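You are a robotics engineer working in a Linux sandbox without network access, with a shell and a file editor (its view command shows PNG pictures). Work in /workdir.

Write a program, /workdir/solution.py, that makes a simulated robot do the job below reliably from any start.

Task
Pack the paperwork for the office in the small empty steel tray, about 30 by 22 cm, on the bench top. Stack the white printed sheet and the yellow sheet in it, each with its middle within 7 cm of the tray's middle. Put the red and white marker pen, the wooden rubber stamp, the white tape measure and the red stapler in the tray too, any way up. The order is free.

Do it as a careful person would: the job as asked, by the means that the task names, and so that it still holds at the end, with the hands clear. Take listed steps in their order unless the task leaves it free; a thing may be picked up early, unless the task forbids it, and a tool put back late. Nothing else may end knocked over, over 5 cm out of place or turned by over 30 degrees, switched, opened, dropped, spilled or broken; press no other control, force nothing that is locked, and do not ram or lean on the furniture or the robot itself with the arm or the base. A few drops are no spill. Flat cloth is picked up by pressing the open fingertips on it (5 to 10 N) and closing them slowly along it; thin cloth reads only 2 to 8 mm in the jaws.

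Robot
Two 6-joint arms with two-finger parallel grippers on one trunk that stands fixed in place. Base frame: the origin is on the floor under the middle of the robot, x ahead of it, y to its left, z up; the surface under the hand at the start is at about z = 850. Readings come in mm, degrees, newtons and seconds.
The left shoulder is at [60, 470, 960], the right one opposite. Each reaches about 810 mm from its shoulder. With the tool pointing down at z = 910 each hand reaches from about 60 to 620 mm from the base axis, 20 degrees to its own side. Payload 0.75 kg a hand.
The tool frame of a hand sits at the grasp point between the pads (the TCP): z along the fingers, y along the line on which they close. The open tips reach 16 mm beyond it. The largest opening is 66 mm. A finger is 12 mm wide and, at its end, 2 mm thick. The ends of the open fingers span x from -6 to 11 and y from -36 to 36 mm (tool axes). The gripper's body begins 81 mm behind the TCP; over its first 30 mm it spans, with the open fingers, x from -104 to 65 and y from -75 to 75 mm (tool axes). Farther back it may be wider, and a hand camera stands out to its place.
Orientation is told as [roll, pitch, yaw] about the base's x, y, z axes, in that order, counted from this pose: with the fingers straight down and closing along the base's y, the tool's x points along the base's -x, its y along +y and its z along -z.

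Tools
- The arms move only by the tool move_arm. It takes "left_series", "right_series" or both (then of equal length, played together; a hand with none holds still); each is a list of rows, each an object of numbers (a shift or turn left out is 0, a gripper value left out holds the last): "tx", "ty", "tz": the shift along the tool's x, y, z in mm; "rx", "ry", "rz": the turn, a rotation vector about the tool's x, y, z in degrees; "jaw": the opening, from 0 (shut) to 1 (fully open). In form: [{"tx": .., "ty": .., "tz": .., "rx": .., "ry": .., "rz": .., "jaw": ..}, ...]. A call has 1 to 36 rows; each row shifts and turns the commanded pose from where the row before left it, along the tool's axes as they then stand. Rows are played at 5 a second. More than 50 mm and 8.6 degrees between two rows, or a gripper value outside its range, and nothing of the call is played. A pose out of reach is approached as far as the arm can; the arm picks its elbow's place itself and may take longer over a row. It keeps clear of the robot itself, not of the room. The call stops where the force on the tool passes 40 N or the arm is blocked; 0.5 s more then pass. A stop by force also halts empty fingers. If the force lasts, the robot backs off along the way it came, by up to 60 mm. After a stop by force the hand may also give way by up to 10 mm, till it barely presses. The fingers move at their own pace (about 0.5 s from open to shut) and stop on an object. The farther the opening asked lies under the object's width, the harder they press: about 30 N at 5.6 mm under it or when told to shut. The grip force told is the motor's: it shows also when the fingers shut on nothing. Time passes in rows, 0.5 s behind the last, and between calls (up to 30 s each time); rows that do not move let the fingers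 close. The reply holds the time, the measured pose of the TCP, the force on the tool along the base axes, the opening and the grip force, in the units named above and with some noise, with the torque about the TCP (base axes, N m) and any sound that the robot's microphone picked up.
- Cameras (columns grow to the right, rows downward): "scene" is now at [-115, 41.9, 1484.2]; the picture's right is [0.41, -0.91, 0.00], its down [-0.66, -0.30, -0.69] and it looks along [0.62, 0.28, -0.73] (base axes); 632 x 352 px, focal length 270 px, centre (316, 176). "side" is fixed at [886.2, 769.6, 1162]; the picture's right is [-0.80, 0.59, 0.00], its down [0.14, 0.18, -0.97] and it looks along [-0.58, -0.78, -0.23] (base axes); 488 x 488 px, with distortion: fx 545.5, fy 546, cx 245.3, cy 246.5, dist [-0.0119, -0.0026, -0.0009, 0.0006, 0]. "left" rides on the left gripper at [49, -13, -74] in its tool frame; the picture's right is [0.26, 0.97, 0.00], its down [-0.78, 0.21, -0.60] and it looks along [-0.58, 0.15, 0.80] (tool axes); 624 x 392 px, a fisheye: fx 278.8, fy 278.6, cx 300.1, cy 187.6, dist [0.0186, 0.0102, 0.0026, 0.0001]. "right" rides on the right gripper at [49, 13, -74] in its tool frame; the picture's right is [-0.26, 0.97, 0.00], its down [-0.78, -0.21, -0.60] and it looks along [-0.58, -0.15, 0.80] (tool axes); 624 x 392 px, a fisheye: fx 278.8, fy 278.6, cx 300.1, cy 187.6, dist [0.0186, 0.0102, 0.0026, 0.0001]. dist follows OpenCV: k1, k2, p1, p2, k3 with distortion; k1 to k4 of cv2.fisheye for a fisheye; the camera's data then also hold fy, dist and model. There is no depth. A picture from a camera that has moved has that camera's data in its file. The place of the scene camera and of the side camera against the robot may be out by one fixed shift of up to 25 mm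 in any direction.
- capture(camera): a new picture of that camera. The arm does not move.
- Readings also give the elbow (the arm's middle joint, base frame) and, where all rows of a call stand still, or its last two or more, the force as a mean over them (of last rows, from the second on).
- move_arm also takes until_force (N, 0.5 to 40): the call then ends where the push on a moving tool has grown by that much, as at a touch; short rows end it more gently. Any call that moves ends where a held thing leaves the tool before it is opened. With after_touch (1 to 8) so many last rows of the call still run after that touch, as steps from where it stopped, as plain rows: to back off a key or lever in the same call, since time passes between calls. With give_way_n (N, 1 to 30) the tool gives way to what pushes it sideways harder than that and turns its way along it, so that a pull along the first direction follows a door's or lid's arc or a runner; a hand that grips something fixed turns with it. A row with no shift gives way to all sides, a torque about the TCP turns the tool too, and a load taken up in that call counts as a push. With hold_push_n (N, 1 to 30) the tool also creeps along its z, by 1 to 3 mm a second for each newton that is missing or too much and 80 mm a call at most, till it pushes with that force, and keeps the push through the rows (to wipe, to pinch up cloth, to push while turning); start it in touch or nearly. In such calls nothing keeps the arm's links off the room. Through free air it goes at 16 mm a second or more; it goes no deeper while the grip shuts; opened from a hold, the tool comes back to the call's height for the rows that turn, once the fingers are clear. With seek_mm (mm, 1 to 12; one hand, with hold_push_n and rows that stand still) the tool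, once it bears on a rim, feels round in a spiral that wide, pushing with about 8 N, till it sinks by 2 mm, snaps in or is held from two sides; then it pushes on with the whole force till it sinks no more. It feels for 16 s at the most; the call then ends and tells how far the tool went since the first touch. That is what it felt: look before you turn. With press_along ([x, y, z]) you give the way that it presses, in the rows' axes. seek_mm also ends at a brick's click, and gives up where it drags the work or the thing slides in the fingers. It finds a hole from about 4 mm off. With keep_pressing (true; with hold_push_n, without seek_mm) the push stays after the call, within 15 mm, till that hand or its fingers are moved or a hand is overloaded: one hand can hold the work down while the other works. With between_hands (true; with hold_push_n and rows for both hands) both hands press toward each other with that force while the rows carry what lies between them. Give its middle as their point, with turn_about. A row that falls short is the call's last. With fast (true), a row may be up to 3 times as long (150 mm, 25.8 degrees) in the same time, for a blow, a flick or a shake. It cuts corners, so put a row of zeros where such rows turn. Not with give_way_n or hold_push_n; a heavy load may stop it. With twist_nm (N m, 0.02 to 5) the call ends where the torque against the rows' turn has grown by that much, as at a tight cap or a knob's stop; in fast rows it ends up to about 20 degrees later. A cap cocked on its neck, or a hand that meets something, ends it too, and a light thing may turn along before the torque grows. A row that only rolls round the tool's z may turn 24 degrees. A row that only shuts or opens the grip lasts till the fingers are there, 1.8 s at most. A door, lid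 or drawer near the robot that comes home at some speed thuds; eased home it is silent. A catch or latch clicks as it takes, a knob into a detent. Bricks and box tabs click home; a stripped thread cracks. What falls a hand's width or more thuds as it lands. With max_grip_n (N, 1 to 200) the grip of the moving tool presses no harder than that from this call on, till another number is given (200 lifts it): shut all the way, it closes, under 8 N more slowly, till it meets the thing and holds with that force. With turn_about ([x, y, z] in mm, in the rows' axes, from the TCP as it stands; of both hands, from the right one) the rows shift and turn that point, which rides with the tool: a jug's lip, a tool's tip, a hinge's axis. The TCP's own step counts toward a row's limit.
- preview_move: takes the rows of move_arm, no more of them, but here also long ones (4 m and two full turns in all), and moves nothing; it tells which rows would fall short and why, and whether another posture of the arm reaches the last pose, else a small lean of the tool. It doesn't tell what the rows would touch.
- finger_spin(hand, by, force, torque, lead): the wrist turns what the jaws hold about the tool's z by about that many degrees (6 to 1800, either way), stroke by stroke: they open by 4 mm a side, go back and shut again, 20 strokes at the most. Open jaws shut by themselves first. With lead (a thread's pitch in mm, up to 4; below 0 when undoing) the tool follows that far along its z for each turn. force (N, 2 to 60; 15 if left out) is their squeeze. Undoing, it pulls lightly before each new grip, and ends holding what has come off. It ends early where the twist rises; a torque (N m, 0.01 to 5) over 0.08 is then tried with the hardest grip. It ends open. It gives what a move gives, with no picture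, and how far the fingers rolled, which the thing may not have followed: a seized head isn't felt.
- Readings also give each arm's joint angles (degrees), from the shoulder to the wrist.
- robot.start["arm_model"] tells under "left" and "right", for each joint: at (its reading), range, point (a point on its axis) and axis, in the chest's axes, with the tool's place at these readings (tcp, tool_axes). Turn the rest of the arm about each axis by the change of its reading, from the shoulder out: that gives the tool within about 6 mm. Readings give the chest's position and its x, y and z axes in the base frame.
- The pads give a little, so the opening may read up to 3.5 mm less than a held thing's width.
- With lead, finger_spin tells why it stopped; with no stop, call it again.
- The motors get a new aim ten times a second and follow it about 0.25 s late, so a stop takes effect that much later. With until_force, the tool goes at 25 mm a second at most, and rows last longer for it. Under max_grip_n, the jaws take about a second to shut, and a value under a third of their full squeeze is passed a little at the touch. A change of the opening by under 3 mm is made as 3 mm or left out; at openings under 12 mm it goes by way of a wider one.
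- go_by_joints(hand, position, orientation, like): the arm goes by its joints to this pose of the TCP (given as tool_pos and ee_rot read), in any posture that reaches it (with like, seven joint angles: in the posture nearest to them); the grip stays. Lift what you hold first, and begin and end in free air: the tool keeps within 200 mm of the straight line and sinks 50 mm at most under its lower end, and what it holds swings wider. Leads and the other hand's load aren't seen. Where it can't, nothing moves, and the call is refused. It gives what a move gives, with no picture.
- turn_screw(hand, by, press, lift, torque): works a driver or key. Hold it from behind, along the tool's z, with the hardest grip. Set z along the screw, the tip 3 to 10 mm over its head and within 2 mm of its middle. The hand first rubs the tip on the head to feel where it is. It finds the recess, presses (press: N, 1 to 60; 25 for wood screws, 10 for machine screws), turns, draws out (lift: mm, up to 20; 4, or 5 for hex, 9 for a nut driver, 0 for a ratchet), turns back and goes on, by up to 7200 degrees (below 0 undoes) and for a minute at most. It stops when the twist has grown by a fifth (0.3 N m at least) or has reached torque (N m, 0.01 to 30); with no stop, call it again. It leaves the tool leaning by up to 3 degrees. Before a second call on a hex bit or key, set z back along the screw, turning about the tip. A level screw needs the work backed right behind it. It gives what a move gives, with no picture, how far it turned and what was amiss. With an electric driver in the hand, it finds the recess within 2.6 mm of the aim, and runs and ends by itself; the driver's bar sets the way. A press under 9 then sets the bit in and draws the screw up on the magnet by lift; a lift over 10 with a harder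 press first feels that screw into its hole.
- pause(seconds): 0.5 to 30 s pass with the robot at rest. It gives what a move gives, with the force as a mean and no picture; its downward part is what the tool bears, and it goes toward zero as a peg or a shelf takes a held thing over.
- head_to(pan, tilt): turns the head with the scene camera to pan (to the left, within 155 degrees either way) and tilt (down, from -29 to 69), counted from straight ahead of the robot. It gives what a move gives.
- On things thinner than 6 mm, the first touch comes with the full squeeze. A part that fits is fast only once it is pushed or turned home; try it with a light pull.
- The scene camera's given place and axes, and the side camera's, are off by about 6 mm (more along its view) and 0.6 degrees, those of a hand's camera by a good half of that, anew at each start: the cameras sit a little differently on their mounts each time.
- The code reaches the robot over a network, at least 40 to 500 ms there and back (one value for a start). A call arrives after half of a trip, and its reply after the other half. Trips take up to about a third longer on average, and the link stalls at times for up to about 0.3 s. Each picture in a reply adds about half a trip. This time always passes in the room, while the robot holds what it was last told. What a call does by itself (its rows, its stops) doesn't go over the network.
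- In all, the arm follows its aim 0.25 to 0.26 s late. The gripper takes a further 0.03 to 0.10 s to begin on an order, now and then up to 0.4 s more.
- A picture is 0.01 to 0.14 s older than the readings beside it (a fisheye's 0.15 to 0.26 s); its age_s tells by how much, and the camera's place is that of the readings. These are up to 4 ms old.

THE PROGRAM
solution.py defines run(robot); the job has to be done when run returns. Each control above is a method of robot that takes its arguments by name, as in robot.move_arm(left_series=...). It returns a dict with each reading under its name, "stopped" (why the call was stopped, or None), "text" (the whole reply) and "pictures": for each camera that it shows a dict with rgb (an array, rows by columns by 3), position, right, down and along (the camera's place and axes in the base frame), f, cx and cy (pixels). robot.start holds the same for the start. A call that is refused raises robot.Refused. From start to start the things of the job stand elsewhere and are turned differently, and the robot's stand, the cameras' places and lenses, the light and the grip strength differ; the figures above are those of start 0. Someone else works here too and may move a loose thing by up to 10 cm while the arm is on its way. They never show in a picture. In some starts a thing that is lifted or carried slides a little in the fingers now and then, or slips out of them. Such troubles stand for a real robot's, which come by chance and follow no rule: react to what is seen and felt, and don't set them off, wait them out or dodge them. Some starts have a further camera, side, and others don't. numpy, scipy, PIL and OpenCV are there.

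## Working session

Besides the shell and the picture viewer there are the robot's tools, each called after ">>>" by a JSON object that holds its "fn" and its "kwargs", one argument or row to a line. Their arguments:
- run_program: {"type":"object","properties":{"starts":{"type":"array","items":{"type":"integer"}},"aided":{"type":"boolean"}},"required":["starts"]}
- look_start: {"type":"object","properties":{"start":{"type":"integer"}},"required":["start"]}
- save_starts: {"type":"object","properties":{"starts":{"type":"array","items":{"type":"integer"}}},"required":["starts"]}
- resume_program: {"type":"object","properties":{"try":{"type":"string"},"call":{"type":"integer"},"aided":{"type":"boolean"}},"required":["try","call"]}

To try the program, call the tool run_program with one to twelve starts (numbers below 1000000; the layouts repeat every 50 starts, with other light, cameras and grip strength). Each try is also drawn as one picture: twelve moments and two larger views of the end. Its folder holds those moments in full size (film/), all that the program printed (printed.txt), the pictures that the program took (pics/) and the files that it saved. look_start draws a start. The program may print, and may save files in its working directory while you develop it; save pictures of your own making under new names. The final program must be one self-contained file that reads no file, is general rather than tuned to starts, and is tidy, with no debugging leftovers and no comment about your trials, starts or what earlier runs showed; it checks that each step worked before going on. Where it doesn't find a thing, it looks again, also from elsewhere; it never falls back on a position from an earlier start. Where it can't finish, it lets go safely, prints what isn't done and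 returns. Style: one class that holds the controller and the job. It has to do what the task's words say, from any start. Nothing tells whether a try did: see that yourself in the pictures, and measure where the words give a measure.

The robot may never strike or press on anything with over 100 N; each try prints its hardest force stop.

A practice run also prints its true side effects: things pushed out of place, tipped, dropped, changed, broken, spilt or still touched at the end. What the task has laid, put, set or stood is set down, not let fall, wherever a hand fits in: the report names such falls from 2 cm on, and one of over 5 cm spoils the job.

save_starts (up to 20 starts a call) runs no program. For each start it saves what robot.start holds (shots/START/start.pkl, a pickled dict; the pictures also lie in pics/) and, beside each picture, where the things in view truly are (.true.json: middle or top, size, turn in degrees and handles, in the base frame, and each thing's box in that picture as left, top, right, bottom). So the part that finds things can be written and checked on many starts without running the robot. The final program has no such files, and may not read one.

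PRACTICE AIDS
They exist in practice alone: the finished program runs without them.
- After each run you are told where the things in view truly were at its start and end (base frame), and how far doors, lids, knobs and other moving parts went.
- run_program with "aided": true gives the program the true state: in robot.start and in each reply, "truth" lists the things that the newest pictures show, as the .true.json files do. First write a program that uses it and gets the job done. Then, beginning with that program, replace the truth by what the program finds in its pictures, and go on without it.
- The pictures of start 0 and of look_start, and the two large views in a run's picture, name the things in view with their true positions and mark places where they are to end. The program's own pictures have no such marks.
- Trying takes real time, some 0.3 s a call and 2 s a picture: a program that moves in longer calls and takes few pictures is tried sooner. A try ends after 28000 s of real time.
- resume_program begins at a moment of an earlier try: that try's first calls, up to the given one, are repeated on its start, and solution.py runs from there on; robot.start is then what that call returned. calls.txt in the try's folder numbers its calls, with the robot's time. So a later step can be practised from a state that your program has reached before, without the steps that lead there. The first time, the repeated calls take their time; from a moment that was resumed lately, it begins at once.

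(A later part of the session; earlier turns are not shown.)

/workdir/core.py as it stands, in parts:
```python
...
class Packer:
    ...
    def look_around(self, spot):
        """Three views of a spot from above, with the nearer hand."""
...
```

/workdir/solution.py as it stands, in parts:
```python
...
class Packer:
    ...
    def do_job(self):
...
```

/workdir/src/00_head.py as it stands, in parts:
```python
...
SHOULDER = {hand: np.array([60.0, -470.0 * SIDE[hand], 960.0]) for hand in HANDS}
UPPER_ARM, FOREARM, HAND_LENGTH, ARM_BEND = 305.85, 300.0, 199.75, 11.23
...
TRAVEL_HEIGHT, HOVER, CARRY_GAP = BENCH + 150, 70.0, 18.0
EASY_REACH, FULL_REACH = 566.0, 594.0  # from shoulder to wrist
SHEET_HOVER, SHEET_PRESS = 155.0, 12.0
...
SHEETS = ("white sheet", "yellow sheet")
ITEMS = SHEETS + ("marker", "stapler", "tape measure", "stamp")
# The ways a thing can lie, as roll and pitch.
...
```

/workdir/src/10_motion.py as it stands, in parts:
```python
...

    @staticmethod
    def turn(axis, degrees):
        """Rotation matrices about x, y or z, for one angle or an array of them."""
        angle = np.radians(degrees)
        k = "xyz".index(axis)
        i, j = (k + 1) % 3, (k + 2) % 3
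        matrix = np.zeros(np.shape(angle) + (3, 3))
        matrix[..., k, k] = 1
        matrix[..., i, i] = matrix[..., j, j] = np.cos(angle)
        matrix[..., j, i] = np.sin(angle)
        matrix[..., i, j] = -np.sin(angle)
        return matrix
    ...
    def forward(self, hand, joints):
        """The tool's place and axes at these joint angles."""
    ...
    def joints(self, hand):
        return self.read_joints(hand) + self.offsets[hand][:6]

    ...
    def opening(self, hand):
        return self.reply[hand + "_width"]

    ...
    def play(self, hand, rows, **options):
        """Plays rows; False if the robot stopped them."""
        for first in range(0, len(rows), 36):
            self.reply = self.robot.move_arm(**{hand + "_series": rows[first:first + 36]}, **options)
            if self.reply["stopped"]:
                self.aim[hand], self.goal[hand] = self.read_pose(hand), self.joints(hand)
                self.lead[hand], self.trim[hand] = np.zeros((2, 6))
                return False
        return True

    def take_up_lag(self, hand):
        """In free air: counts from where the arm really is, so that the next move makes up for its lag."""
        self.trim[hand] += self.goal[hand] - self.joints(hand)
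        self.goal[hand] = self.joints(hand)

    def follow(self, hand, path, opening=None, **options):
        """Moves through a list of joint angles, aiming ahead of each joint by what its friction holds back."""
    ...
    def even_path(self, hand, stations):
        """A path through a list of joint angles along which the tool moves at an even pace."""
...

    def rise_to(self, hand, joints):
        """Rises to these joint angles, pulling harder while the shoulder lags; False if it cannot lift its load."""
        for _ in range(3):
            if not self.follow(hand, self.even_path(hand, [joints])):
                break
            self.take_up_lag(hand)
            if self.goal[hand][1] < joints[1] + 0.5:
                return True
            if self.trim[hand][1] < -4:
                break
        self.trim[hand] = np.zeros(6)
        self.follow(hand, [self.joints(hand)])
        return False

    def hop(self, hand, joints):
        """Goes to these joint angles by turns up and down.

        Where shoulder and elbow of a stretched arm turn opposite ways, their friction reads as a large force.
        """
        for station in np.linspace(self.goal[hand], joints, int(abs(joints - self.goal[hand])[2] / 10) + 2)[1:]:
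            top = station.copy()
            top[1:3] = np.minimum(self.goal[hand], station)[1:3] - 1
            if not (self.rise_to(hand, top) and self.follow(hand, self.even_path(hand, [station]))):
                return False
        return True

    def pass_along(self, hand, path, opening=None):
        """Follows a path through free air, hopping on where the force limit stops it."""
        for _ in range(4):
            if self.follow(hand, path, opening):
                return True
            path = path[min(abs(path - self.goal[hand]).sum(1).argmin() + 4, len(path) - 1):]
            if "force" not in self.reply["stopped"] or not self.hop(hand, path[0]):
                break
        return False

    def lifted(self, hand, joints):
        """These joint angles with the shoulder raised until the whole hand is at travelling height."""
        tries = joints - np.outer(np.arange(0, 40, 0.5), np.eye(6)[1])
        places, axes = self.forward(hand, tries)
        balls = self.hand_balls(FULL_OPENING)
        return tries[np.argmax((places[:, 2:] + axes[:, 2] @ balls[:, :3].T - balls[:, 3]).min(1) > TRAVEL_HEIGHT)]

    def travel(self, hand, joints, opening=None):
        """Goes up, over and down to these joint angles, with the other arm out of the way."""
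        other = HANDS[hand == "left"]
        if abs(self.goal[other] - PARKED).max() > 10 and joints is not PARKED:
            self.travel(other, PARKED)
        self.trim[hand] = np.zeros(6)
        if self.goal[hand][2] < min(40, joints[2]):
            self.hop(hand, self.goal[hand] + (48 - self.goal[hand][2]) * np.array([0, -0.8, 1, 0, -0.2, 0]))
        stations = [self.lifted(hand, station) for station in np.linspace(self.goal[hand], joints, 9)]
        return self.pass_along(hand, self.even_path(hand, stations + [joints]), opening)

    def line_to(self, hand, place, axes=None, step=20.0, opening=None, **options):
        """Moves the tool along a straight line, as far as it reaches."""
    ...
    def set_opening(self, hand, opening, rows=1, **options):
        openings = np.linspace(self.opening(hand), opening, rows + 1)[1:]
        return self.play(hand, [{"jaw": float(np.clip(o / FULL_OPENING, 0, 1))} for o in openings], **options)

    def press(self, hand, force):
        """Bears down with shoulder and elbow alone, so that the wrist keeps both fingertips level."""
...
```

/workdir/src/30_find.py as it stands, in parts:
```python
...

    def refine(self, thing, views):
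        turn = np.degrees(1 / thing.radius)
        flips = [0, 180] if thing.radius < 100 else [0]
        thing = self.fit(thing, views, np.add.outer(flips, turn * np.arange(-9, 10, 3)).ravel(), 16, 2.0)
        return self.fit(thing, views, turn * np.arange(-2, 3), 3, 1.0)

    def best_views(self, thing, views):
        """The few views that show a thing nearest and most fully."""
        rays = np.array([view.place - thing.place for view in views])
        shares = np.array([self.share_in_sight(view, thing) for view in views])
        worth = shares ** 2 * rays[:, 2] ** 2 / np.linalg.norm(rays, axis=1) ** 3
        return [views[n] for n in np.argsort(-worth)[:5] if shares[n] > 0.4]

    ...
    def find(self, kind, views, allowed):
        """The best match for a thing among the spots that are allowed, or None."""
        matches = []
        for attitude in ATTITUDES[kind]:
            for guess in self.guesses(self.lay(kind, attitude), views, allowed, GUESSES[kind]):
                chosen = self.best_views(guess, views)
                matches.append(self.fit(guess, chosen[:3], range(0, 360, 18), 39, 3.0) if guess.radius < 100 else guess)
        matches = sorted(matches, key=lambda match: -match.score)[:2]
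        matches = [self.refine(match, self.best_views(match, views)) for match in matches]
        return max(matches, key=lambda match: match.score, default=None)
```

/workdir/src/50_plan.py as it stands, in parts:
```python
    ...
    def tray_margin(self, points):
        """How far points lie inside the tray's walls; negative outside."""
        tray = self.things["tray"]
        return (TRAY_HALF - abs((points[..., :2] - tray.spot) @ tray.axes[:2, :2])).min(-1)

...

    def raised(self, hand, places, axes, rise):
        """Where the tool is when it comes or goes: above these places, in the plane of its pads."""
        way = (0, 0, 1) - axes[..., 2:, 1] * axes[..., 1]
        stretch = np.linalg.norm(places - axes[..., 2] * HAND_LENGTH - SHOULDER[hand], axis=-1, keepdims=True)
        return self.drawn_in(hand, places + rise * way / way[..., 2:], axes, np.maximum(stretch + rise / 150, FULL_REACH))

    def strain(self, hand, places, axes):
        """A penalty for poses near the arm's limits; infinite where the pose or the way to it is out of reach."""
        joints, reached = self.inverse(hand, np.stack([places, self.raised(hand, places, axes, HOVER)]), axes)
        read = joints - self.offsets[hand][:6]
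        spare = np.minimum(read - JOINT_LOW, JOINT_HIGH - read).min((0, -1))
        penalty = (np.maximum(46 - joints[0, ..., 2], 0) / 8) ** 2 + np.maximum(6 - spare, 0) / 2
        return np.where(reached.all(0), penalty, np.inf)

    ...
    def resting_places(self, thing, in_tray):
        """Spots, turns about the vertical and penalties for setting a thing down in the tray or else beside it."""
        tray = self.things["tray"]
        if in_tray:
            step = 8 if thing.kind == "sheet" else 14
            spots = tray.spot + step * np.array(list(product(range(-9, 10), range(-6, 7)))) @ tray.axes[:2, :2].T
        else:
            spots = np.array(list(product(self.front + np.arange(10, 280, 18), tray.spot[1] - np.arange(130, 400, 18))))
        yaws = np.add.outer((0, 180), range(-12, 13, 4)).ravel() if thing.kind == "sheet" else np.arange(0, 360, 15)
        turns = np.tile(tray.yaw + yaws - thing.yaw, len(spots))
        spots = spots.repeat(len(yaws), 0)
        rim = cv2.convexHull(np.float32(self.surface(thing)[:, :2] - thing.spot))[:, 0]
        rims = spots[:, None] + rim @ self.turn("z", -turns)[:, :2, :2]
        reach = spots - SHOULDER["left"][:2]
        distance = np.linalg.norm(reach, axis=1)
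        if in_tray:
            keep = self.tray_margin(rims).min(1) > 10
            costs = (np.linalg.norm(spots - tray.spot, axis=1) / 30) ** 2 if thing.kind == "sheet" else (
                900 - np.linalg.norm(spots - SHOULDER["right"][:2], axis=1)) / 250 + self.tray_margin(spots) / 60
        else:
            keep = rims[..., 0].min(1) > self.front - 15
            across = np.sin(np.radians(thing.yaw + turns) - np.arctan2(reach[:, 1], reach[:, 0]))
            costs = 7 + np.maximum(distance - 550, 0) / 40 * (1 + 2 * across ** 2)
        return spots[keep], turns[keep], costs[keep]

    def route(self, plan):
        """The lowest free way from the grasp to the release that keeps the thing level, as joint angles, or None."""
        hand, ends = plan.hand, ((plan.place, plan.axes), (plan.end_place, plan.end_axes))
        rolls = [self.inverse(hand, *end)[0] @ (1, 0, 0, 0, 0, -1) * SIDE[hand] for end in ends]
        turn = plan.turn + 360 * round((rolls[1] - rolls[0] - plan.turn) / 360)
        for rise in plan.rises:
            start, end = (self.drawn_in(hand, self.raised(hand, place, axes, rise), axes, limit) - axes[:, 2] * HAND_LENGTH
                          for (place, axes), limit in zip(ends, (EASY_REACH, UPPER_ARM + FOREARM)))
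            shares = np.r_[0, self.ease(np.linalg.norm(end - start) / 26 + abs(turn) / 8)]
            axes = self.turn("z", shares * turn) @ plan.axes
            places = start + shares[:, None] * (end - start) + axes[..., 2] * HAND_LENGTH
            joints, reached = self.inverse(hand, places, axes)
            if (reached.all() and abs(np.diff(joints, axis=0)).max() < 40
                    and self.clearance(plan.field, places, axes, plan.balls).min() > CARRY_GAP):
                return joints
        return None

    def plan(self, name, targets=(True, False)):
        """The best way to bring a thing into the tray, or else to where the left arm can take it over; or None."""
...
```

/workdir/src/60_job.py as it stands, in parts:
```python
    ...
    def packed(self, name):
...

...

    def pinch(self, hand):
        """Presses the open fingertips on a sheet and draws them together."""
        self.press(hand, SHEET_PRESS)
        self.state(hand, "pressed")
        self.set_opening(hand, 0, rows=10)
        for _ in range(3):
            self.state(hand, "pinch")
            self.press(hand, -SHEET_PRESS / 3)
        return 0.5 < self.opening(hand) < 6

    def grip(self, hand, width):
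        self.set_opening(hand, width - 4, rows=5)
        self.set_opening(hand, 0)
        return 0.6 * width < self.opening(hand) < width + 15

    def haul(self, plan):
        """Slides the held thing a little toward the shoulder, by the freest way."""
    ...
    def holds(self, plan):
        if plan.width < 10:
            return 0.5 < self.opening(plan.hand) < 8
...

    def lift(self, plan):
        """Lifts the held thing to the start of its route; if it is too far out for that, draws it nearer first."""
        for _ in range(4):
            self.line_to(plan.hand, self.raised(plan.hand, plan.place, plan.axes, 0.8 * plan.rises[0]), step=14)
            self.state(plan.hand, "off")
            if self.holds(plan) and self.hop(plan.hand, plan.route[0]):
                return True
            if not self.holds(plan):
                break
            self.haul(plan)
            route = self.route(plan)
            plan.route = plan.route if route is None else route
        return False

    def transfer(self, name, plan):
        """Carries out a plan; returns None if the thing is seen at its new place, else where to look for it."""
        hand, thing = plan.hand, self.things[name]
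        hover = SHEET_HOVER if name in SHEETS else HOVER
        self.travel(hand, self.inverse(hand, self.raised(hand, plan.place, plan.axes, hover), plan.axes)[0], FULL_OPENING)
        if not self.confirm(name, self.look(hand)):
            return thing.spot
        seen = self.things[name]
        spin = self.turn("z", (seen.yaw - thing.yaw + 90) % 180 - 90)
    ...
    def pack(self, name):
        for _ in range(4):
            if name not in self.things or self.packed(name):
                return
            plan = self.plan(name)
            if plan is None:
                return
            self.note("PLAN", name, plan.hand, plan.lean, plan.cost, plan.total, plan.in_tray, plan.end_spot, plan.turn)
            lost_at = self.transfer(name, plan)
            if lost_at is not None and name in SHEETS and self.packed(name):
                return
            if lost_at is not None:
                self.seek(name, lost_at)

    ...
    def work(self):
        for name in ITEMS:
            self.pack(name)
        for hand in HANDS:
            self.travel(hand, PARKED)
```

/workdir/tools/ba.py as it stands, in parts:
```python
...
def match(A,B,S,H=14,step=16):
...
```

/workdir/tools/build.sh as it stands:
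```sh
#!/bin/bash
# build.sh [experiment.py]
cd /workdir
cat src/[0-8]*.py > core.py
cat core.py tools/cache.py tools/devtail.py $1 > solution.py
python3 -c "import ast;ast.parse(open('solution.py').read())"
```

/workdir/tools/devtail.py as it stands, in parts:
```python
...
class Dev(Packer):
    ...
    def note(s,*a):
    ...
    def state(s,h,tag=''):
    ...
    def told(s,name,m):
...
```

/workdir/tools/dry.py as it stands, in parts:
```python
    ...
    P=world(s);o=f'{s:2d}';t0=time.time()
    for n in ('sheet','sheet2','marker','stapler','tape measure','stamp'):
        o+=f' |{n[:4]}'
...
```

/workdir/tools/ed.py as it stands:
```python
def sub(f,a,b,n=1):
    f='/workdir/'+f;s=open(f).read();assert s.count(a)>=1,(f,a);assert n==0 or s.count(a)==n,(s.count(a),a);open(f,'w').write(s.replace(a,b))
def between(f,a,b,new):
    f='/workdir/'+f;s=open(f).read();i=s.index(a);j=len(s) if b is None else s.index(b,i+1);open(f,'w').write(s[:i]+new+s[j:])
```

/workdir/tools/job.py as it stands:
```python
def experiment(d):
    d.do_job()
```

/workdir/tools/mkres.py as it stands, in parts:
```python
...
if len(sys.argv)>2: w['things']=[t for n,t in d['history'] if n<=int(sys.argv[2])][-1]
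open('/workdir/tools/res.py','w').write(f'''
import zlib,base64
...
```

View /workdir/view/m.png

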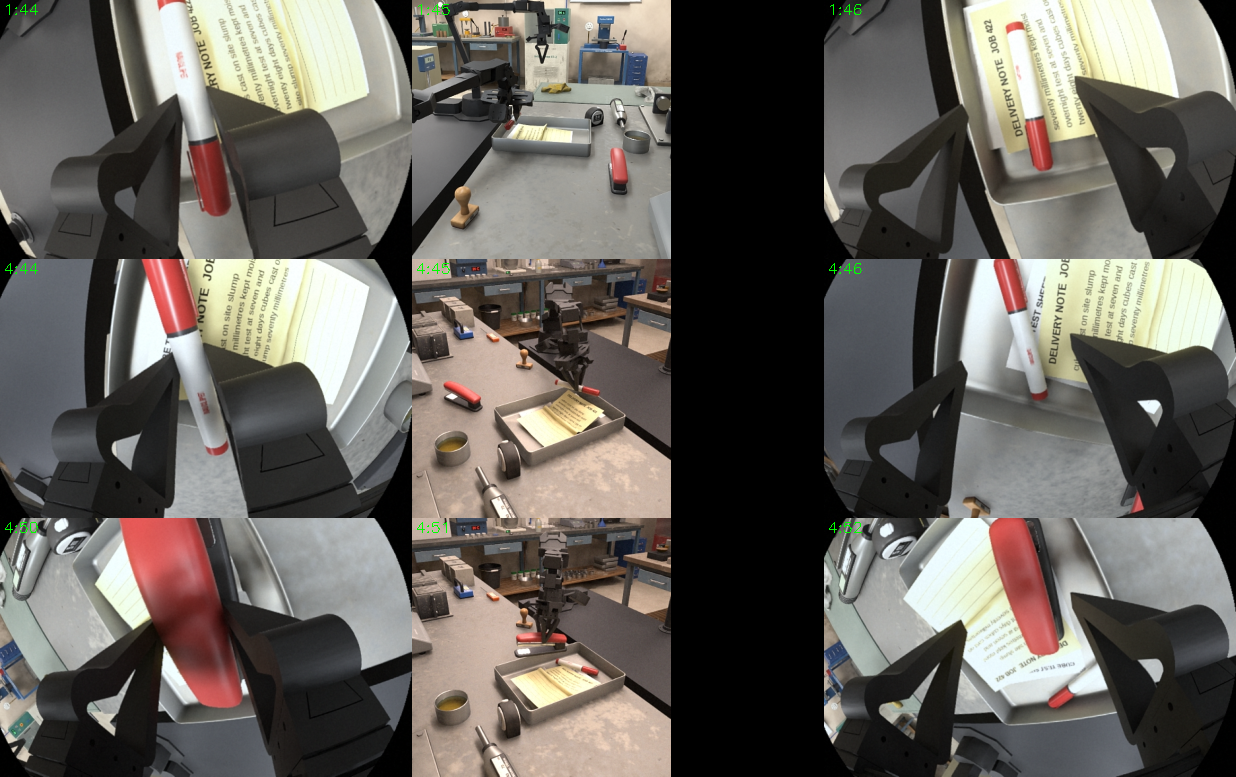

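```bash
cd /workdir && cat > /tmp/ed3.py <<'E'
import sys; sys.path.insert(0,'/workdir/tools')
from ed import *
sub('src/10_motion.py','self.lead[hand], self.trim[hand] = np.zeros((2, 6))','self.lead[hand] = np.zeros(6)')
between('src/10_motion.py','    def rise_to','    def lifted','''    def hop(self, hand, joints):
        """Goes to these joint angles first up and then down.

        Where shoulder and elbow of a stretched arm turn opposite ways, their friction reads as a large force.
        """
        top = joints.copy()
        top[1:3] = np.minimum(self.goal[hand], joints)[1:3] - 2
        for way, station in ((-1, top), (1, joints)):
            self.lead[hand][1:3] = way
            if not self.follow(hand, self.even_path(hand, [station])):
                return False
        return True

    def pass_along(self, hand, path, opening=None):
        """Follows a path through free air, hopping on where the force limit stops it."""
        moving = True
        for _ in range(6):
            if moving and self.follow(hand, path, opening):
                return True
            if "force" not in self.reply["stopped"]:
                break
            if moving:
                path = path[min(abs(path - self.goal[hand]).sum(1).argmin() + 3, len(path) - 1):]
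            moving = self.hop(hand, path[0])
        return False

''')
between('src/10_motion.py','        if self.goal[hand][2] < min(40','        stations = [self.lifted','''        if self.goal[hand][2] < min(42, joints[2] - 8):
            self.hop(hand, self.goal[hand] + (50 - self.goal[hand][2]) * np.array([0, -0.7, 1, 0, -0.3, 0]))
''')
sub('src/50_plan.py','''    def raised(self, hand, places, axes, rise):''','''    def raised(self, hand, places, axes, rise, limit=FULL_REACH):''')
between('src/50_plan.py','    @staticmethod\n    def drawn_in','    def strain','''    @staticmethod
    def raised(hand, places, axes, rise, limit=FULL_REACH):
        """Where the tool comes from or goes to: above these places in the plane of its pads, and not much farther out."""
        way = (0, 0, 1) - axes[..., 2:, 1] * axes[..., 1]
        low = places - axes[..., 2] * HAND_LENGTH - SHOULDER[hand]
        high = low + rise * way / way[..., 2:]
        limit = np.maximum(np.linalg.norm(low, axis=-1, keepdims=True) + rise / 100, limit)
        share = np.sqrt(limit ** 2 - high[..., 2:] ** 2) / np.linalg.norm(high[..., :2], axis=-1, keepdims=True)
        return places + high - low - high * (1, 1, 0) * np.maximum(1 - share, 0)

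''')
between('src/50_plan.py','            start, end = (self.drawn_in','            shares = np.r_[0','''            start, end = (self.raised(hand, place, axes, rise, limit) - axes[:, 2] * HAND_LENGTH
                          for (place, axes), limit in zip(ends, (EASY_REACH, FULL_REACH)))
''')
sub('src/00_head.py','566.0, 594.0','575.0, 594.0')
between('src/60_job.py','    def lift(','    def transfer','''    def lift(self, plan):
        """Lifts the held thing to the start of its route; if it is too far out for the shoulder, draws it nearer."""
        hand = plan.hand
        for _ in range(6):
            shoulder = self.joints(hand)[1]
            self.line_to(hand, *self.forward(hand, plan.route[0]), step=14)
            self.state(hand, "off")
            if not self.holds(plan):
                break
            if self.joints(hand)[1] < plan.route[0][1] + 2.5:
                self.take_up_lag(hand)
                return True
            if self.joints(hand)[1] > shoulder - 1.5:
                self.haul(plan)
                route = self.route(plan)
                plan.route = plan.route if route is None else route
        return False

''')
between('src/60_job.py','    def pinch(','    def grip(','''    def rub(self, hand, opening):
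        """Presses the fingertips on a sheet and slowly moves them together or apart."""
        for _ in range(3):
            self.press(hand, SHEET_PRESS)
            self.state(hand, "pressed")
            if self.set_opening(hand, opening, rows=10):
                break
        self.press(hand, -SHEET_PRESS / 2)
        self.state(hand, "eased")
        self.press(hand, -SHEET_PRESS / 2)

    def pinch(self, hand):
        self.rub(hand, 0)
        return 0.5 < self.opening(hand) < 6

''')
sub('src/60_job.py','''            self.press(hand, SHEET_PRESS)
            self.state(hand, "pressed")
            self.set_opening(hand, plan.opening + 4, rows=10)
''','''            self.rub(hand, self.spread)
''')
sub('src/30_find.py','''    def refine(self, thing, views):
        turn = np.degrees(1 / thing.radius)
        flips = [0, 180] if thing.radius < 100 else [0]
''','''    def refine(self, thing, views, flips=(0,)):
        turn = np.degrees(1 / thing.radius)
''')
sub('src/30_find.py','''self.refine(match, self.best_views(match, views))''','''self.refine(match, self.best_views(match, views), (0, 180) if match.radius < 100 else (0,))''')
sub('src/60_job.py','''            if lost_at is not None and name in SHEETS and self.packed(name):
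                return
''','''            if name in SHEETS and self.packed(name):
                views = self.look_around(self.things["tray"].spot)
                self.note("laid", name, self.told(name, self.find("sheet", views, lambda spots: self.tray_margin(spots) > 0)))
                return
''')
sub('src/60_job.py','''            self.pack(name)
''','''            self.pack(name)
        self.look_around(self.things["tray"].spot)
''')
sub('src/50_plan.py','''            costs = (np.linalg.norm(spots - tray.spot, axis=1) / 30) ** 2 if thing.kind == "sheet" else (
                900 - np.linalg.norm(spots - SHOULDER["right"][:2], axis=1)) / 250 + self.tray_margin(spots) / 60
''','''            if thing.kind == "sheet":
                costs = (np.linalg.norm(spots - tray.spot, axis=1) / 30) ** 2
            else:
                costs = (900 - np.linalg.norm(spots - SHOULDER["right"][:2], axis=1)) / 250
                costs += abs(self.tray_margin(spots) - 75) / 40
''')
sub('src/00_head.py','("marker", "stapler", "tape measure", "stamp")','("tape measure", "stapler", "marker", "stamp")')
sub('tools/dry.py',"('sheet','sheet2','marker','stapler','tape measure','stamp')","[dict(m='marker',s='stapler',t='tape measure',p='stamp',w='sheet',y='sheet2')[c] for c in sys.argv[3]]")
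E
python3 /tmp/ed3.py; for o in tsmp tmsp smtp; do echo $o; tools/par.sh tools/dry.py 14 $o | sed -E 's/\|[a-z]+ / /g' | paste - - ; done
```

```text
tsmp
 0  L15 c1/2  L-35 c1/2  R c0/7 L c0/1  L5 c0/1 12s	 2  L15,0,10 c3/3  R-40 c2/3  R c0/7 L c0/1  L-40 c2/3 11s
 4  L-15 c5/6  R0,16 c3/5  R25 c1/5  R-35 c1/3 8s	 6  L10 c0/1  R-25 c1/2  R30 c1/4  R-35 c1/3 9s
 8  L c0/1  R-30 c1/2  R-40 c2/5  R45 c2/5 8s	10  L10 c1/2  R-55 c3/5  R-30 c5/9  R-30 c1/4 7s
12  L-20,8 c5/5  R-40 c3/5  R-5 c0/7 L c0/1  R-50 c3/6 10s	 1  L10 c0/1  R50,0,-10 c5/6  R c0/7 L5 c0/1  R-30 c1/3 10s
 3  L c0/1  R-30 c1/2  R35 c1/3  R-35 c1/3 8s	 5  L-55,-8,-20 c12/13  R-40 c2/3  R-30 c2/7  R-40 c2/4 7s
 7  L c0/1  R30 c1/2  R35 c1/4  R-35 c1/3 8s	 9  L-10 c0/1  L-60 c7/9  R-20 c0/3  R-40 c2/4 8s
11  L30 c4/5  R-35 c1/3  R-20 c0/2  R-25 c1/2 7s	13  L-5 c0/1  R-45 c3/5  R-10 c0/2  R-20 c0/3 7s
tmsp
 0  L15 c1/2  R40 c2/5  L-35 c1/3  L-5 c0/1 9s	 2  L15,0,10 c3/3  R40 c2/4  R-40 c3/5  L-40 c2/3 9s
 4  L-15 c5/6  R15 c0/2  R15,16 c3/6  R-5 c0/3 7s	 6  L10 c0/1  R-20 c0/2  R35 c1/4  R-40 c2/4 8s
 8  L c0/1  R25 c1/2  R-35 c2/4  R-30 c1/4 7s	10  L10 c1/2  R-25 c5/7  R-45 c3/6  R-40 c2/4 7s
12  L-20,8 c5/5  R-5 c0/7 L c0/1  R-40 c3/6  R-45 c2/5 10s	 1  L10 c0/1  R35 c2/5  R50,0,-10 c5/7  R-45 c2/5 8s
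 3  L c0/1  R25 c1/2  R-35 c1/4  R-35 c1/3 8s	 5  L-55,-8,-20 c12/13  R-35 c1/3  R-40 c2/4  R-40 c2/4 7s
 7  L c0/1  R25 c1/3  R35 c1/3  R-35 c1/3 8s	 9  L-10 c0/1  R-20 c0/3  L-60 c7/9  R-20 c0/3 8s
11  L30 c4/5  R-10 c0/2  R-35 c1/3  R-25 c1/2 7s	13  L-5 c0/1  R c0/2  R35,-8 c4/5  R-20 c0/2 7s
smtp
 0  L-35 c1/2  R40 c2/5  L15 c1/2  L-15 c0/1 9s	 2  R-40 c2/3  R c0/7 L c0/1  L15,0,10 c3/3  L-40 c2/3 11s
 4  R0,16 c3/5  R25 c1/5  L-15 c5/6  R-35 c1/3 8s	 6  R-25 c1/2  R30 c1/4  L10 c0/1  R-35 c1/3 8s
 8  R-30 c1/2  R30 c1/4  L10 c0/1  R-35 c1/3 7s	10  R-55 c3/5  R-25 c5/8  L10 c1/3  R-40 c2/4 7s
12  R-40 c3/5  R-5 c0/7 L c0/0  L-20,8 c5/5  R-40 c2/4 10s	 1  R50,0,-10 c5/6  R c0/7 L c0/1  L5 c0/1  R-30 c1/3 10s
 3  R-30 c1/2  R35 c1/3  L c0/1  R-35 c1/3 8s	 5  R-40 c2/3  R-30 c2/7  L-55,-8,-20 c12/13  R-40 c2/4 6s
 7  R30 c1/2  R35 c1/4  L c0/1  R-35 c1/3 8s	 9  L-60 c7/8  R-20 c0/3  L-10 c0/1  R-25 c1/2 8s
11  R-35 c1/2  R-10 c0/2  L30 c4/5  R-20 c0/2 7s	13  R-45 c3/4  R c0/2  L-5 c0/2  R-20 c0/2 7s
```

```bash
cd /workdir && python3 - <<'E'
import sys; sys.path.insert(0,'/workdir/tools')
from ed import *
sub('src/00_head.py','("tape measure", "stapler", "marker", "stamp")','("tape measure", "marker", "stapler", "stamp")')
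open('tools/job.py','w').write('''def experiment(d):
    d.spread=(40,60)[int(d.reply['left_tool_pos'][0]*10)%2];d.note('spread',d.spread)
    d.do_job()
''')
E
tools/build.sh tools/job.py; python3 -m pyflakes solution.py 2>&1 | head -3
```

```text
python3.13: No module named pyflakes
```

>>> {"fn": "run_program", "kwargs": {
  "starts": [0,2,3,6,7,8,10,11,12,13,14,15],
  "aided": true
}}

```text
start 0: the program ran to its end; ended at 458 s after 210 calls; force stops 0; side effects: none; picture: runs/012_start0/film.png
truly, at the start (base frame, mm): cube test sheet middle [360.0, -40.0, 850.0], its own corners [[443.0, 58.0, 850.0], [295.0, 71.0, 850.0], [277.0, -138.0, 850.0], [425.0, -151.0, 850.0]], 100% lying open; sample tray middle [390.0, 200.0, 872.0], turned 0.0 degrees; delivery note middle [360.0, 440.0, 850.0], its own corners [[421.0, 553.0, 850.0], [274.0, 535.0, 850.0], [299.0, 327.0, 850.0], [446.0, 345.0, 850.0]], 100% lying open; marker pen middle [537.0, -186.0, 859.0], turned -43.0 degrees; rubber stamp middle [254.0, -65.0, 889.0], turned -82.0 degrees; stapler middle [551.0, -12.0, 866.0], turned 137.0 degrees; tape measure middle [591.0, 243.0, 883.0], turned -91.0 degrees; stapler arm middle [550.0, -11.0, 891.0], turned to -0.0 degrees (shut 0.0, open 9.0); rebound hammer plunger middle [650.0, 318.0, 875.0], slid to -0.0 (shut 0.0, open 60.0); rebound hammer middle [650.0, 470.0, 877.0], turned -90.0 degrees; mould oil pot middle [680.0, 180.0, 872.0], turned -90.0 degrees; ultrasonic pulse tester sliding probe middle [820.0, 295.0, 914.0], slid to 0.0 (shut 0.0, open 46.0)
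truly, at the end (base frame, mm): cube test sheet middle [420.0, 202.0, 855.0], its own corners [[329.0, 290.0, 854.0], [306.0, 144.0, 854.0], [514.0, 115.0, 854.0], [532.0, 262.0, 854.0]], 100% lying open; sample tray middle [390.0, 200.0, 872.0], turned 0.0 degrees; delivery note middle [405.0, 199.0, 856.0], its own corners [[521.0, 145.0, 854.0], [492.0, 290.0, 854.0], [292.0, 256.0, 855.0], [314.0, 110.0, 854.0]], 100% lying open; marker pen middle [313.0, 184.0, 864.0], turned 64.0 degrees; rubber stamp middle [400.0, 243.0, 894.0], turned -81.0 degrees; stapler middle [442.0, 152.0, 871.0], turned 164.0 degrees; tape measure middle [461.0, 240.0, 888.0], turned -88.0 degrees; probe thermometer middle [290.0, -620.0, 860.0], turned -90.0 degrees; cover meter middle [400.0, -681.0, 893.0], turned -90.0 degrees; mould of fresh concrete middle [590.0, -500.0, 906.0], turned -90.0 degrees; mould of fresh concrete middle [590.0, -670.0, 906.0], turned -90.0 degrees; rebound hammer middle [650.0, 470.0, 877.0], turned -90.0 degrees; concrete cube middle [350.0, -850.0, 900.0], turned -90.0 degrees; duster middle [365.0, 865.0, 863.0], its own corners [[426.0, 937.0, 852.0], [437.0, 862.0, 856.0], [282.0, 823.0, 851.0], [316.0, 918.0, 851.0]], 36% lying open; stapler arm middle [441.0, 152.0, 896.0], turned to -0.0 degrees (shut 0.0, open 9.0); rebound hammer plunger middle [650.0, 318.0, 875.0], slid to -0.0 (shut 0.0, open 60.0)
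truly, parts that move: stapler arm turns from 0 (shut) to 9 (open) degrees: -0 at the start, -0 to -0 on the way, -0 at the end; rebound hammer plunger slides from 0 (shut) to 60 (open) mm: -0 at the start, -0 to -0 on the way, -0 at the end; ultrasonic pulse tester sliding probe slides from 0 (shut) to 46 (open) mm: 0 at the start, 0 to 0 on the way, 0 at the end; bench scale tare button slides from 0 (shut) to 2 (open) mm: -0 at the start, -0 to -0 on the way, -0 at the end; ultrasonic pulse tester power switch turns from 0 (shut) to 60 (open) degrees: 0 at the start, 0 to 0 on the way, 0 at the end; ultrasonic pulse tester pulse button slides from 0 (shut) to 4 (open) mm: -0 at the start, -0 to -0 on the way, -0 at the end; cube height gauge jaw slides from 0 (shut) to 80 (open) mm: 0.3 at the start, 0.3 to 0.3 on the way, 0.3 at the end; tag printer print button slides from 0 (shut) to 4 (open) mm: -0 at the start, -0 to -0 on the way, -0 at the end

start 2: the simulator could not run this start; take another

start 3: the simulator could not run this start; take another

start 6: the simulator could not run this start; take another

start 7: the program ran to its end; ended at 478 s after 225 calls; force stops 3, the hardest at 40 N; side effects: none; picture: runs/012_start7/film.png
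truly, at the start (base frame, mm): cube test sheet middle [360.0, -90.0, 850.0], its own corners [[443.0, 8.0, 850.0], [295.0, 21.0, 850.0], [277.0, -188.0, 850.0], [425.0, -201.0, 850.0]], 100% lying open; sample tray middle [390.0, 150.0, 872.0], turned 0.0 degrees; delivery note middle [360.0, 390.0, 850.0], its own corners [[421.0, 503.0, 850.0], [274.0, 485.0, 850.0], [299.0, 277.0, 850.0], [446.0, 295.0, 850.0]], 100% lying open; marker pen middle [451.0, -326.0, 859.0], turned 125.0 degrees; rubber stamp middle [335.0, -269.0, 889.0], turned -64.0 degrees; stapler middle [591.0, -237.0, 866.0], turned 74.0 degrees; tape measure middle [541.0, 350.0, 883.0], turned 75.0 degrees; stapler arm middle [591.0, -236.0, 891.0], turned to -0.0 degrees (shut 0.0, open 9.0); rebound hammer plunger middle [650.0, 268.0, 875.0], slid to -0.0 (shut 0.0, open 60.0); mould oil pot middle [680.0, 130.0, 872.0], turned -90.0 degrees
truly, at the end (base frame, mm): cube test sheet middle [412.0, 143.0, 855.0], its own corners [[318.0, 228.0, 855.0], [301.0, 80.0, 854.0], [510.0, 60.0, 854.0], [522.0, 208.0, 854.0]], 100% lying open; sample tray middle [390.0, 150.0, 872.0], turned 0.0 degrees; delivery note middle [418.0, 152.0, 858.0], its own corners [[527.0, 91.0, 870.0], [510.0, 236.0, 854.0], [309.0, 214.0, 855.0], [326.0, 66.0, 854.0]], 98% lying open; marker pen middle [293.0, 134.0, 864.0], turned 90.0 degrees; rubber stamp middle [418.0, 103.0, 896.0], turned -52.0 degrees; stapler middle [346.0, 132.0, 871.0], turned 87.0 degrees; tape measure middle [459.0, 192.0, 888.0], turned 60.0 degrees; probe thermometer middle [290.0, -670.0, 860.0], turned -90.0 degrees; mould of fresh concrete middle [590.0, -550.0, 906.0], turned -90.0 degrees; cover meter middle [400.0,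 -731.0, 893.0], turned -90.0 degrees; mould of fresh concrete middle [590.0, -720.0, 906.0], turned -90.0 degrees; rebound hammer middle [650.0, 420.0, 877.0], turned -90.0 degrees; duster middle [365.0, 815.0, 863.0], its own corners [[426.0, 887.0, 852.0], [437.0, 812.0, 856.0], [282.0, 773.0, 851.0], [316.0, 868.0, 851.0]], 36% lying open; bench scale tare button middle [694.0, -410.0, 914.0], slid to -0.0 (shut 0.0, open 2.0); stapler arm middle [346.0, 134.0, 896.0], turned to -0.0 degrees (shut 0.0, open 9.0); concrete cube middle [350.0, -900.0, 900.0], turned -90.0 degrees
truly, parts that move: stapler arm turns from 0 (shut) to 9 (open) degrees: -0 at the start, -0 to -0 on the way, -0 at the end; rebound hammer plunger slides from 0 (shut) to 60 (open) mm: -0 at the start, -0 to -0 on the way, -0 at the end; bench scale tare button slides from 0 (shut) to 2 (open) mm: -0 at the start, -0 to -0 on the way, -0 at the end; ultrasonic pulse tester sliding probe slides from 0 (shut) to 46 (open) mm: 0 at the start, 0 to 0 on the way, 0 at the end; ultrasonic pulse tester power switch turns from 0 (shut) to 60 (open) degrees: 0 at the start, 0 to 0 on the way, 0 at the end; ultrasonic pulse tester pulse button slides from 0 (shut) to 4 (open) mm: -0 at the start, -0 to -0 on the way, -0 at the end; cube height gauge jaw slides from 0 (shut) to 80 (open) mm: 0.3 at the start, 0.3 to 0.3 on the way, 0.3 at the end; tag printer lid turns from 0 (shut) to 85 (open) degrees: -0 at the start, -0 to -0 on the way, -0 at the end

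start 8: the simulator could not run this start; take another

start 10: the simulator could not run this start; take another

start 11: the simulator could not run this start; take another

start 12: the simulator could not run this start; take another

start 13: the program ran to its end; ended at 531 s after 232 calls; force stops 0; side effects: none; picture: runs/012_start13/film.png
truly, at the start (base frame, mm): cube test sheet middle [360.0, -190.0, 850.0], its own corners [[443.0, -92.0, 850.0], [295.0, -79.0, 850.0], [277.0, -288.0, 850.0], [425.0, -301.0, 850.0]], 100% lying open; sample tray middle [390.0, 50.0, 872.0], turned 0.0 degrees; delivery note middle [360.0, 290.0, 850.0], its own corners [[421.0, 403.0, 850.0], [274.0, 385.0, 850.0], [299.0, 177.0, 850.0], [446.0, 195.0, 850.0]], 100% lying open; marker pen middle [565.0, -419.0, 859.0], turned -69.0 degrees; rubber stamp middle [295.0, -378.0, 889.0], turned 51.0 degrees; stapler middle [636.0, -143.0, 866.0], turned -21.0 degrees; tape measure middle [558.0, 214.0, 883.0], turned -143.0 degrees; stapler arm middle [637.0, -144.0, 891.0], turned to -0.0 degrees (shut 0.0, open 9.0); rebound hammer plunger middle [650.0, 168.0, 875.0], slid to -0.0 (shut 0.0, open 60.0); mould oil pot middle [680.0, 30.0, 872.0], turned -90.0 degrees
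truly, at the end (base frame, mm): cube test sheet middle [402.0, 48.0, 857.0], its own corners [[312.0, 138.0, 854.0], [288.0, -6.0, 871.0], [488.0, -45.0, 855.0], [518.0, 100.0, 855.0]], 100% lying open; sample tray middle [390.0, 50.0, 872.0], turned 0.0 degrees; delivery note middle [399.0, 57.0, 860.0], its own corners [[503.0, -11.0, 854.0], [490.0, 136.0, 857.0], [299.0, 127.0, 855.0], [301.0, -16.0, 884.0]], 95% lying open; marker pen middle [337.0, -42.0, 864.0], turned -6.0 degrees; rubber stamp middle [466.0, 7.0, 895.0], turned 79.0 degrees; stapler middle [333.0, 90.0, 872.0], turned 0.0 degrees; tape measure middle [459.0, 76.0, 888.0], turned -166.0 degrees; duster middle [365.0, 715.0, 863.0], its own corners [[426.0, 787.0, 852.0], [437.0, 712.0, 856.0], [282.0, 673.0, 851.0], [316.0, 768.0, 851.0]], 36% lying open; probe thermometer middle [290.0, -770.0, 860.0], turned -90.0 degrees; mould of fresh concrete middle [590.0, -650.0, 906.0], turned -90.0 degrees; bench scale tare button middle [694.0, -510.0, 914.0], slid to -0.0 (shut 0.0, open 2.0); cover meter middle [400.0, -831.0, 893.0], turned -90.0 degrees; rebound hammer middle [650.0, 320.0, 877.0], turned -90.0 degrees; mould of fresh concrete middle [590.0, -820.0, 906.0], turned -90.0 degrees
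truly, parts that move: stapler arm turns from 0 (shut) to 9 (open) degrees: -0 at the start, -0 to -0 on the way, -0 at the end; rebound hammer plunger slides from 0 (shut) to 60 (open) mm: -0 at the start, -0 to -0 on the way, -0 at the end; ultrasonic pulse tester sliding probe slides from 0 (shut) to 46 (open) mm: 0 at the start, 0 to 0 on the way, 0 at the end; bench scale tare button slides from 0 (shut) to 2 (open) mm: -0 at the start, -0 to -0 on the way, -0 at the end; ultrasonic pulse tester pulse button slides from 0 (shut) to 4 (open) mm: -0 at the start, -0 to -0 on the way, -0 at the end; reference stone chest basalt drawer slides from 0 (shut) to 270 (open) mm: 0 at the start, 0 to 0 on the way, 0 at the end; reference stone chest sandstone drawer slides from 0 (shut) to 270 (open) mm: 0 at the start, 0 to 0 on the way, 0 at the end; ultrasonic pulse tester power switch turns from 0 (shut) to 60 (open) degrees: 0 at the start, 0 to 0 on the way, 0 at the end

start 14: the program ran to its end; ended at 535 s after 245 calls; force stops 0; side effects: none; picture: runs/012_start14/film.png
truly, at the start (base frame, mm): cube test sheet middle [360.0, -40.0, 850.0], its own corners [[443.0, 58.0, 850.0], [295.0, 71.0, 850.0], [277.0, -138.0, 850.0], [425.0, -151.0, 850.0]], 100% lying open; sample tray middle [390.0, 200.0, 872.0], turned 0.0 degrees; delivery note middle [360.0, 440.0, 850.0], its own corners [[421.0, 553.0, 850.0], [274.0, 535.0, 850.0], [299.0, 327.0, 850.0], [446.0, 345.0, 850.0]], 100% lying open; marker pen middle [402.0, -314.0, 859.0], turned -151.0 degrees; rubber stamp middle [358.0, -218.0, 889.0], turned -125.0 degrees; stapler middle [593.0, -200.0, 866.0], turned -115.0 degrees; tape measure middle [710.0, 305.0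, 883.0], turned -159.0 degrees; rebound hammer plunger middle [650.0, 317.0, 875.0], slid to -0.0 (shut 0.0, open 60.0); stapler arm middle [592.0, -201.0, 891.0], turned to -0.0 degrees (shut 0.0, open 9.0); mould oil pot middle [680.0, 180.0, 872.0], turned -90.0 degrees; rebound hammer middle [650.0, 470.0, 877.0], turned -90.0 degrees
truly, at the end (base frame, mm): cube test sheet middle [409.0, 200.0, 856.0], its own corners [[316.0, 286.0, 854.0], [297.0, 139.0, 854.0], [503.0, 115.0, 855.0], [519.0, 262.0, 855.0]], 100% lying open; sample tray middle [390.0, 200.0, 872.0], turned 0.0 degrees; delivery note middle [396.0, 199.0, 861.0], its own corners [[501.0, 133.0, 863.0], [486.0, 280.0, 855.0], [296.0, 268.0, 862.0], [303.0, 120.0, 854.0]], 94% lying open; marker pen middle [291.0, 178.0, 863.0], turned -84.0 degrees; rubber stamp middle [349.0, 145.0, 894.0], turned -102.0 degrees; stapler middle [622.0, -126.0, 866.0], turned -115.0 degrees; tape measure middle [460.0, 226.0, 888.0], turned 166.0 degrees; probe thermometer middle [290.0, -620.0, 860.0], turned -90.0 degrees; cover meter middle [400.0, -681.0, 893.0], turned -90.0 degrees; mould of fresh concrete middle [590.0, -500.0, 906.0], turned -90.0 degrees; mould of fresh concrete middle [590.0, -670.0, 906.0], turned -90.0 degrees; rebound hammer middle [650.0, 470.0, 877.0], turned -90.0 degrees; concrete cube middle [350.0, -850.0, 900.0], turned -90.0 degrees; bench scale tare button middle [694.0, -360.0, 914.0], slid to -0.0 (shut 0.0, open 2.0); rebound hammer plunger middle [650.0, 317.0, 875.0], slid to -0.0 (shut 0.0, open 60.0); duster middle [365.0, 865.0, 863.0], its own corners [[427.0, 937.0, 852.0], [438.0, 862.0, 856.0], [282.0, 823.0, 851.0], [316.0, 918.0, 851.0]], 36% lying open
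truly, parts that move: rebound hammer plunger slides from 0 (shut) to 60 (open) mm: -0 at the start, -0 to -0 on the way, -0 at the end; stapler arm turns from 0 (shut) to 9 (open) degrees: -0 at the start, -0 to -0 on the way, -0 at the end; bench scale tare button slides from 0 (shut) to 2 (open) mm: -0 at the start, -0 to -0 on the way, -0 at the end; ultrasonic pulse tester sliding probe slides from 0 (shut) to 46 (open) mm: 0 at the start, 0 to 0 on the way, 0 at the end; ultrasonic pulse tester power switch turns from 0 (shut) to 60 (open) degrees: 0 at the start, 0 to 0 on the way, 0 at the end; ultrasonic pulse tester pulse button slides from 0 (shut) to 4 (open) mm: -0 at the start, -0 to -0 on the way, -0 at the end; cube height gauge jaw slides from 0 (shut) to 80 (open) mm: 0.3 at the start, 0.3 to 0.3 on the way, 0.3 at the end; tag printer print button slides from 0 (shut) to 4 (open) mm: -0 at the start, -0 to -0 on the way, -0 at the end

start 15: the program ran to its end; ended at 600 s after 225 calls; force stops 1, the hardest at 40 N; side effects: none; picture: runs/012_start15/film.png
truly, at the start (base frame, mm): cube test sheet middle [360.0, -140.0, 850.0], its own corners [[443.0, -42.0, 850.0], [295.0, -29.0, 850.0], [277.0, -238.0, 850.0], [425.0, -251.0, 850.0]], 100% lying open; sample tray middle [390.0, 100.0, 872.0], turned 0.0 degrees; delivery note middle [360.0, 340.0, 850.0], its own corners [[421.0, 453.0, 850.0], [274.0, 435.0, 850.0], [299.0, 227.0, 850.0], [446.0, 245.0, 850.0]], 100% lying open; marker pen middle [561.0, -312.0, 859.0], turned 66.0 degrees; rubber stamp middle [448.0, -297.0, 889.0], turned 156.0 degrees; stapler middle [587.0, -134.0, 866.0], turned 42.0 degrees; tape measure middle [685.0, 175.0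, 883.0], turned -75.0 degrees; stapler arm middle [588.0, -133.0, 891.0], turned to -0.0 degrees (shut 0.0, open 9.0); rebound hammer plunger middle [650.0, 218.0, 875.0], slid to -0.0 (shut 0.0, open 60.0); mould oil pot middle [680.0, 80.0, 872.0], turned -90.0 degrees
truly, at the end (base frame, mm): cube test sheet middle [365.0, 88.0, 855.0], its own corners [[470.0, 15.0, 854.0], [468.0, 163.0, 854.0], [260.0, 160.0, 854.0], [263.0, 12.0, 854.0]], 100% lying open; sample tray middle [390.0, 100.0, 872.0], turned 0.0 degrees; delivery note middle [381.0, 99.0, 857.0], its own corners [[495.0, 46.0, 854.0], [465.0, 191.0, 854.0], [266.0, 151.0, 855.0], [297.0, 6.0, 854.0]], 99% lying open; marker pen middle [280.0, 76.0, 862.0], turned 105.0 degrees; rubber stamp middle [443.0, 53.0, 895.0], turned 179.0 degrees; stapler middle [370.0, 84.0, 873.0], turned 74.0 degrees; tape measure middle [461.0, 143.0, 888.0], turned -73.0 degrees; probe thermometer middle [290.0, -720.0, 860.0], turned -90.0 degrees; mould of fresh concrete middle [590.0, -600.0, 906.0], turned -90.0 degrees; duster middle [365.0, 765.0, 863.0], its own corners [[426.0, 837.0, 852.0], [437.0, 762.0, 856.0], [282.0, 723.0, 851.0], [316.0, 818.0, 851.0]], 36% lying open; cover meter middle [400.0, -781.0, 893.0], turned -90.0 degrees; rebound hammer middle [647.0, 370.0, 877.0], turned -92.0 degrees; bench scale tare button middle [694.0, -460.0, 914.0], slid to -0.0 (shut 0.0, open 2.0); mould of fresh concrete middle [590.0, -770.0, 906.0], turned -90.0 degrees
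truly, parts that move: stapler arm turns from 0 (shut) to 9 (open) degrees: -0 at the start, -0 to -0 on the way, -0 at the end; rebound hammer plunger slides from 0 (shut) to 60 (open) mm: -0 at the start, -0 to -0 on the way, -0 at the end; ultrasonic pulse tester sliding probe slides from 0 (shut) to 46 (open) mm: 0 at the start, 0 to 0 on the way, 0 at the end; bench scale tare button slides from 0 (shut) to 2 (open) mm: -0 at the start, -0 to -0 on the way, -0 at the end; ultrasonic pulse tester pulse button slides from 0 (shut) to 4 (open) mm: -0 at the start, -0 to -0 on the way, -0 at the end; ultrasonic pulse tester power switch turns from 0 (shut) to 60 (open) degrees: 0 at the start, 0 to 0 on the way, 0 at the end; reference stone chest basalt drawer slides from 0 (shut) to 270 (open) mm: 0 at the start, 0 to 0 on the way, 0 at the end; cube height gauge jaw slides from 0 (shut) to 80 (open) mm: 0.3 at the start, 0.3 to 0.3 on the way, 0.3 at the end
```

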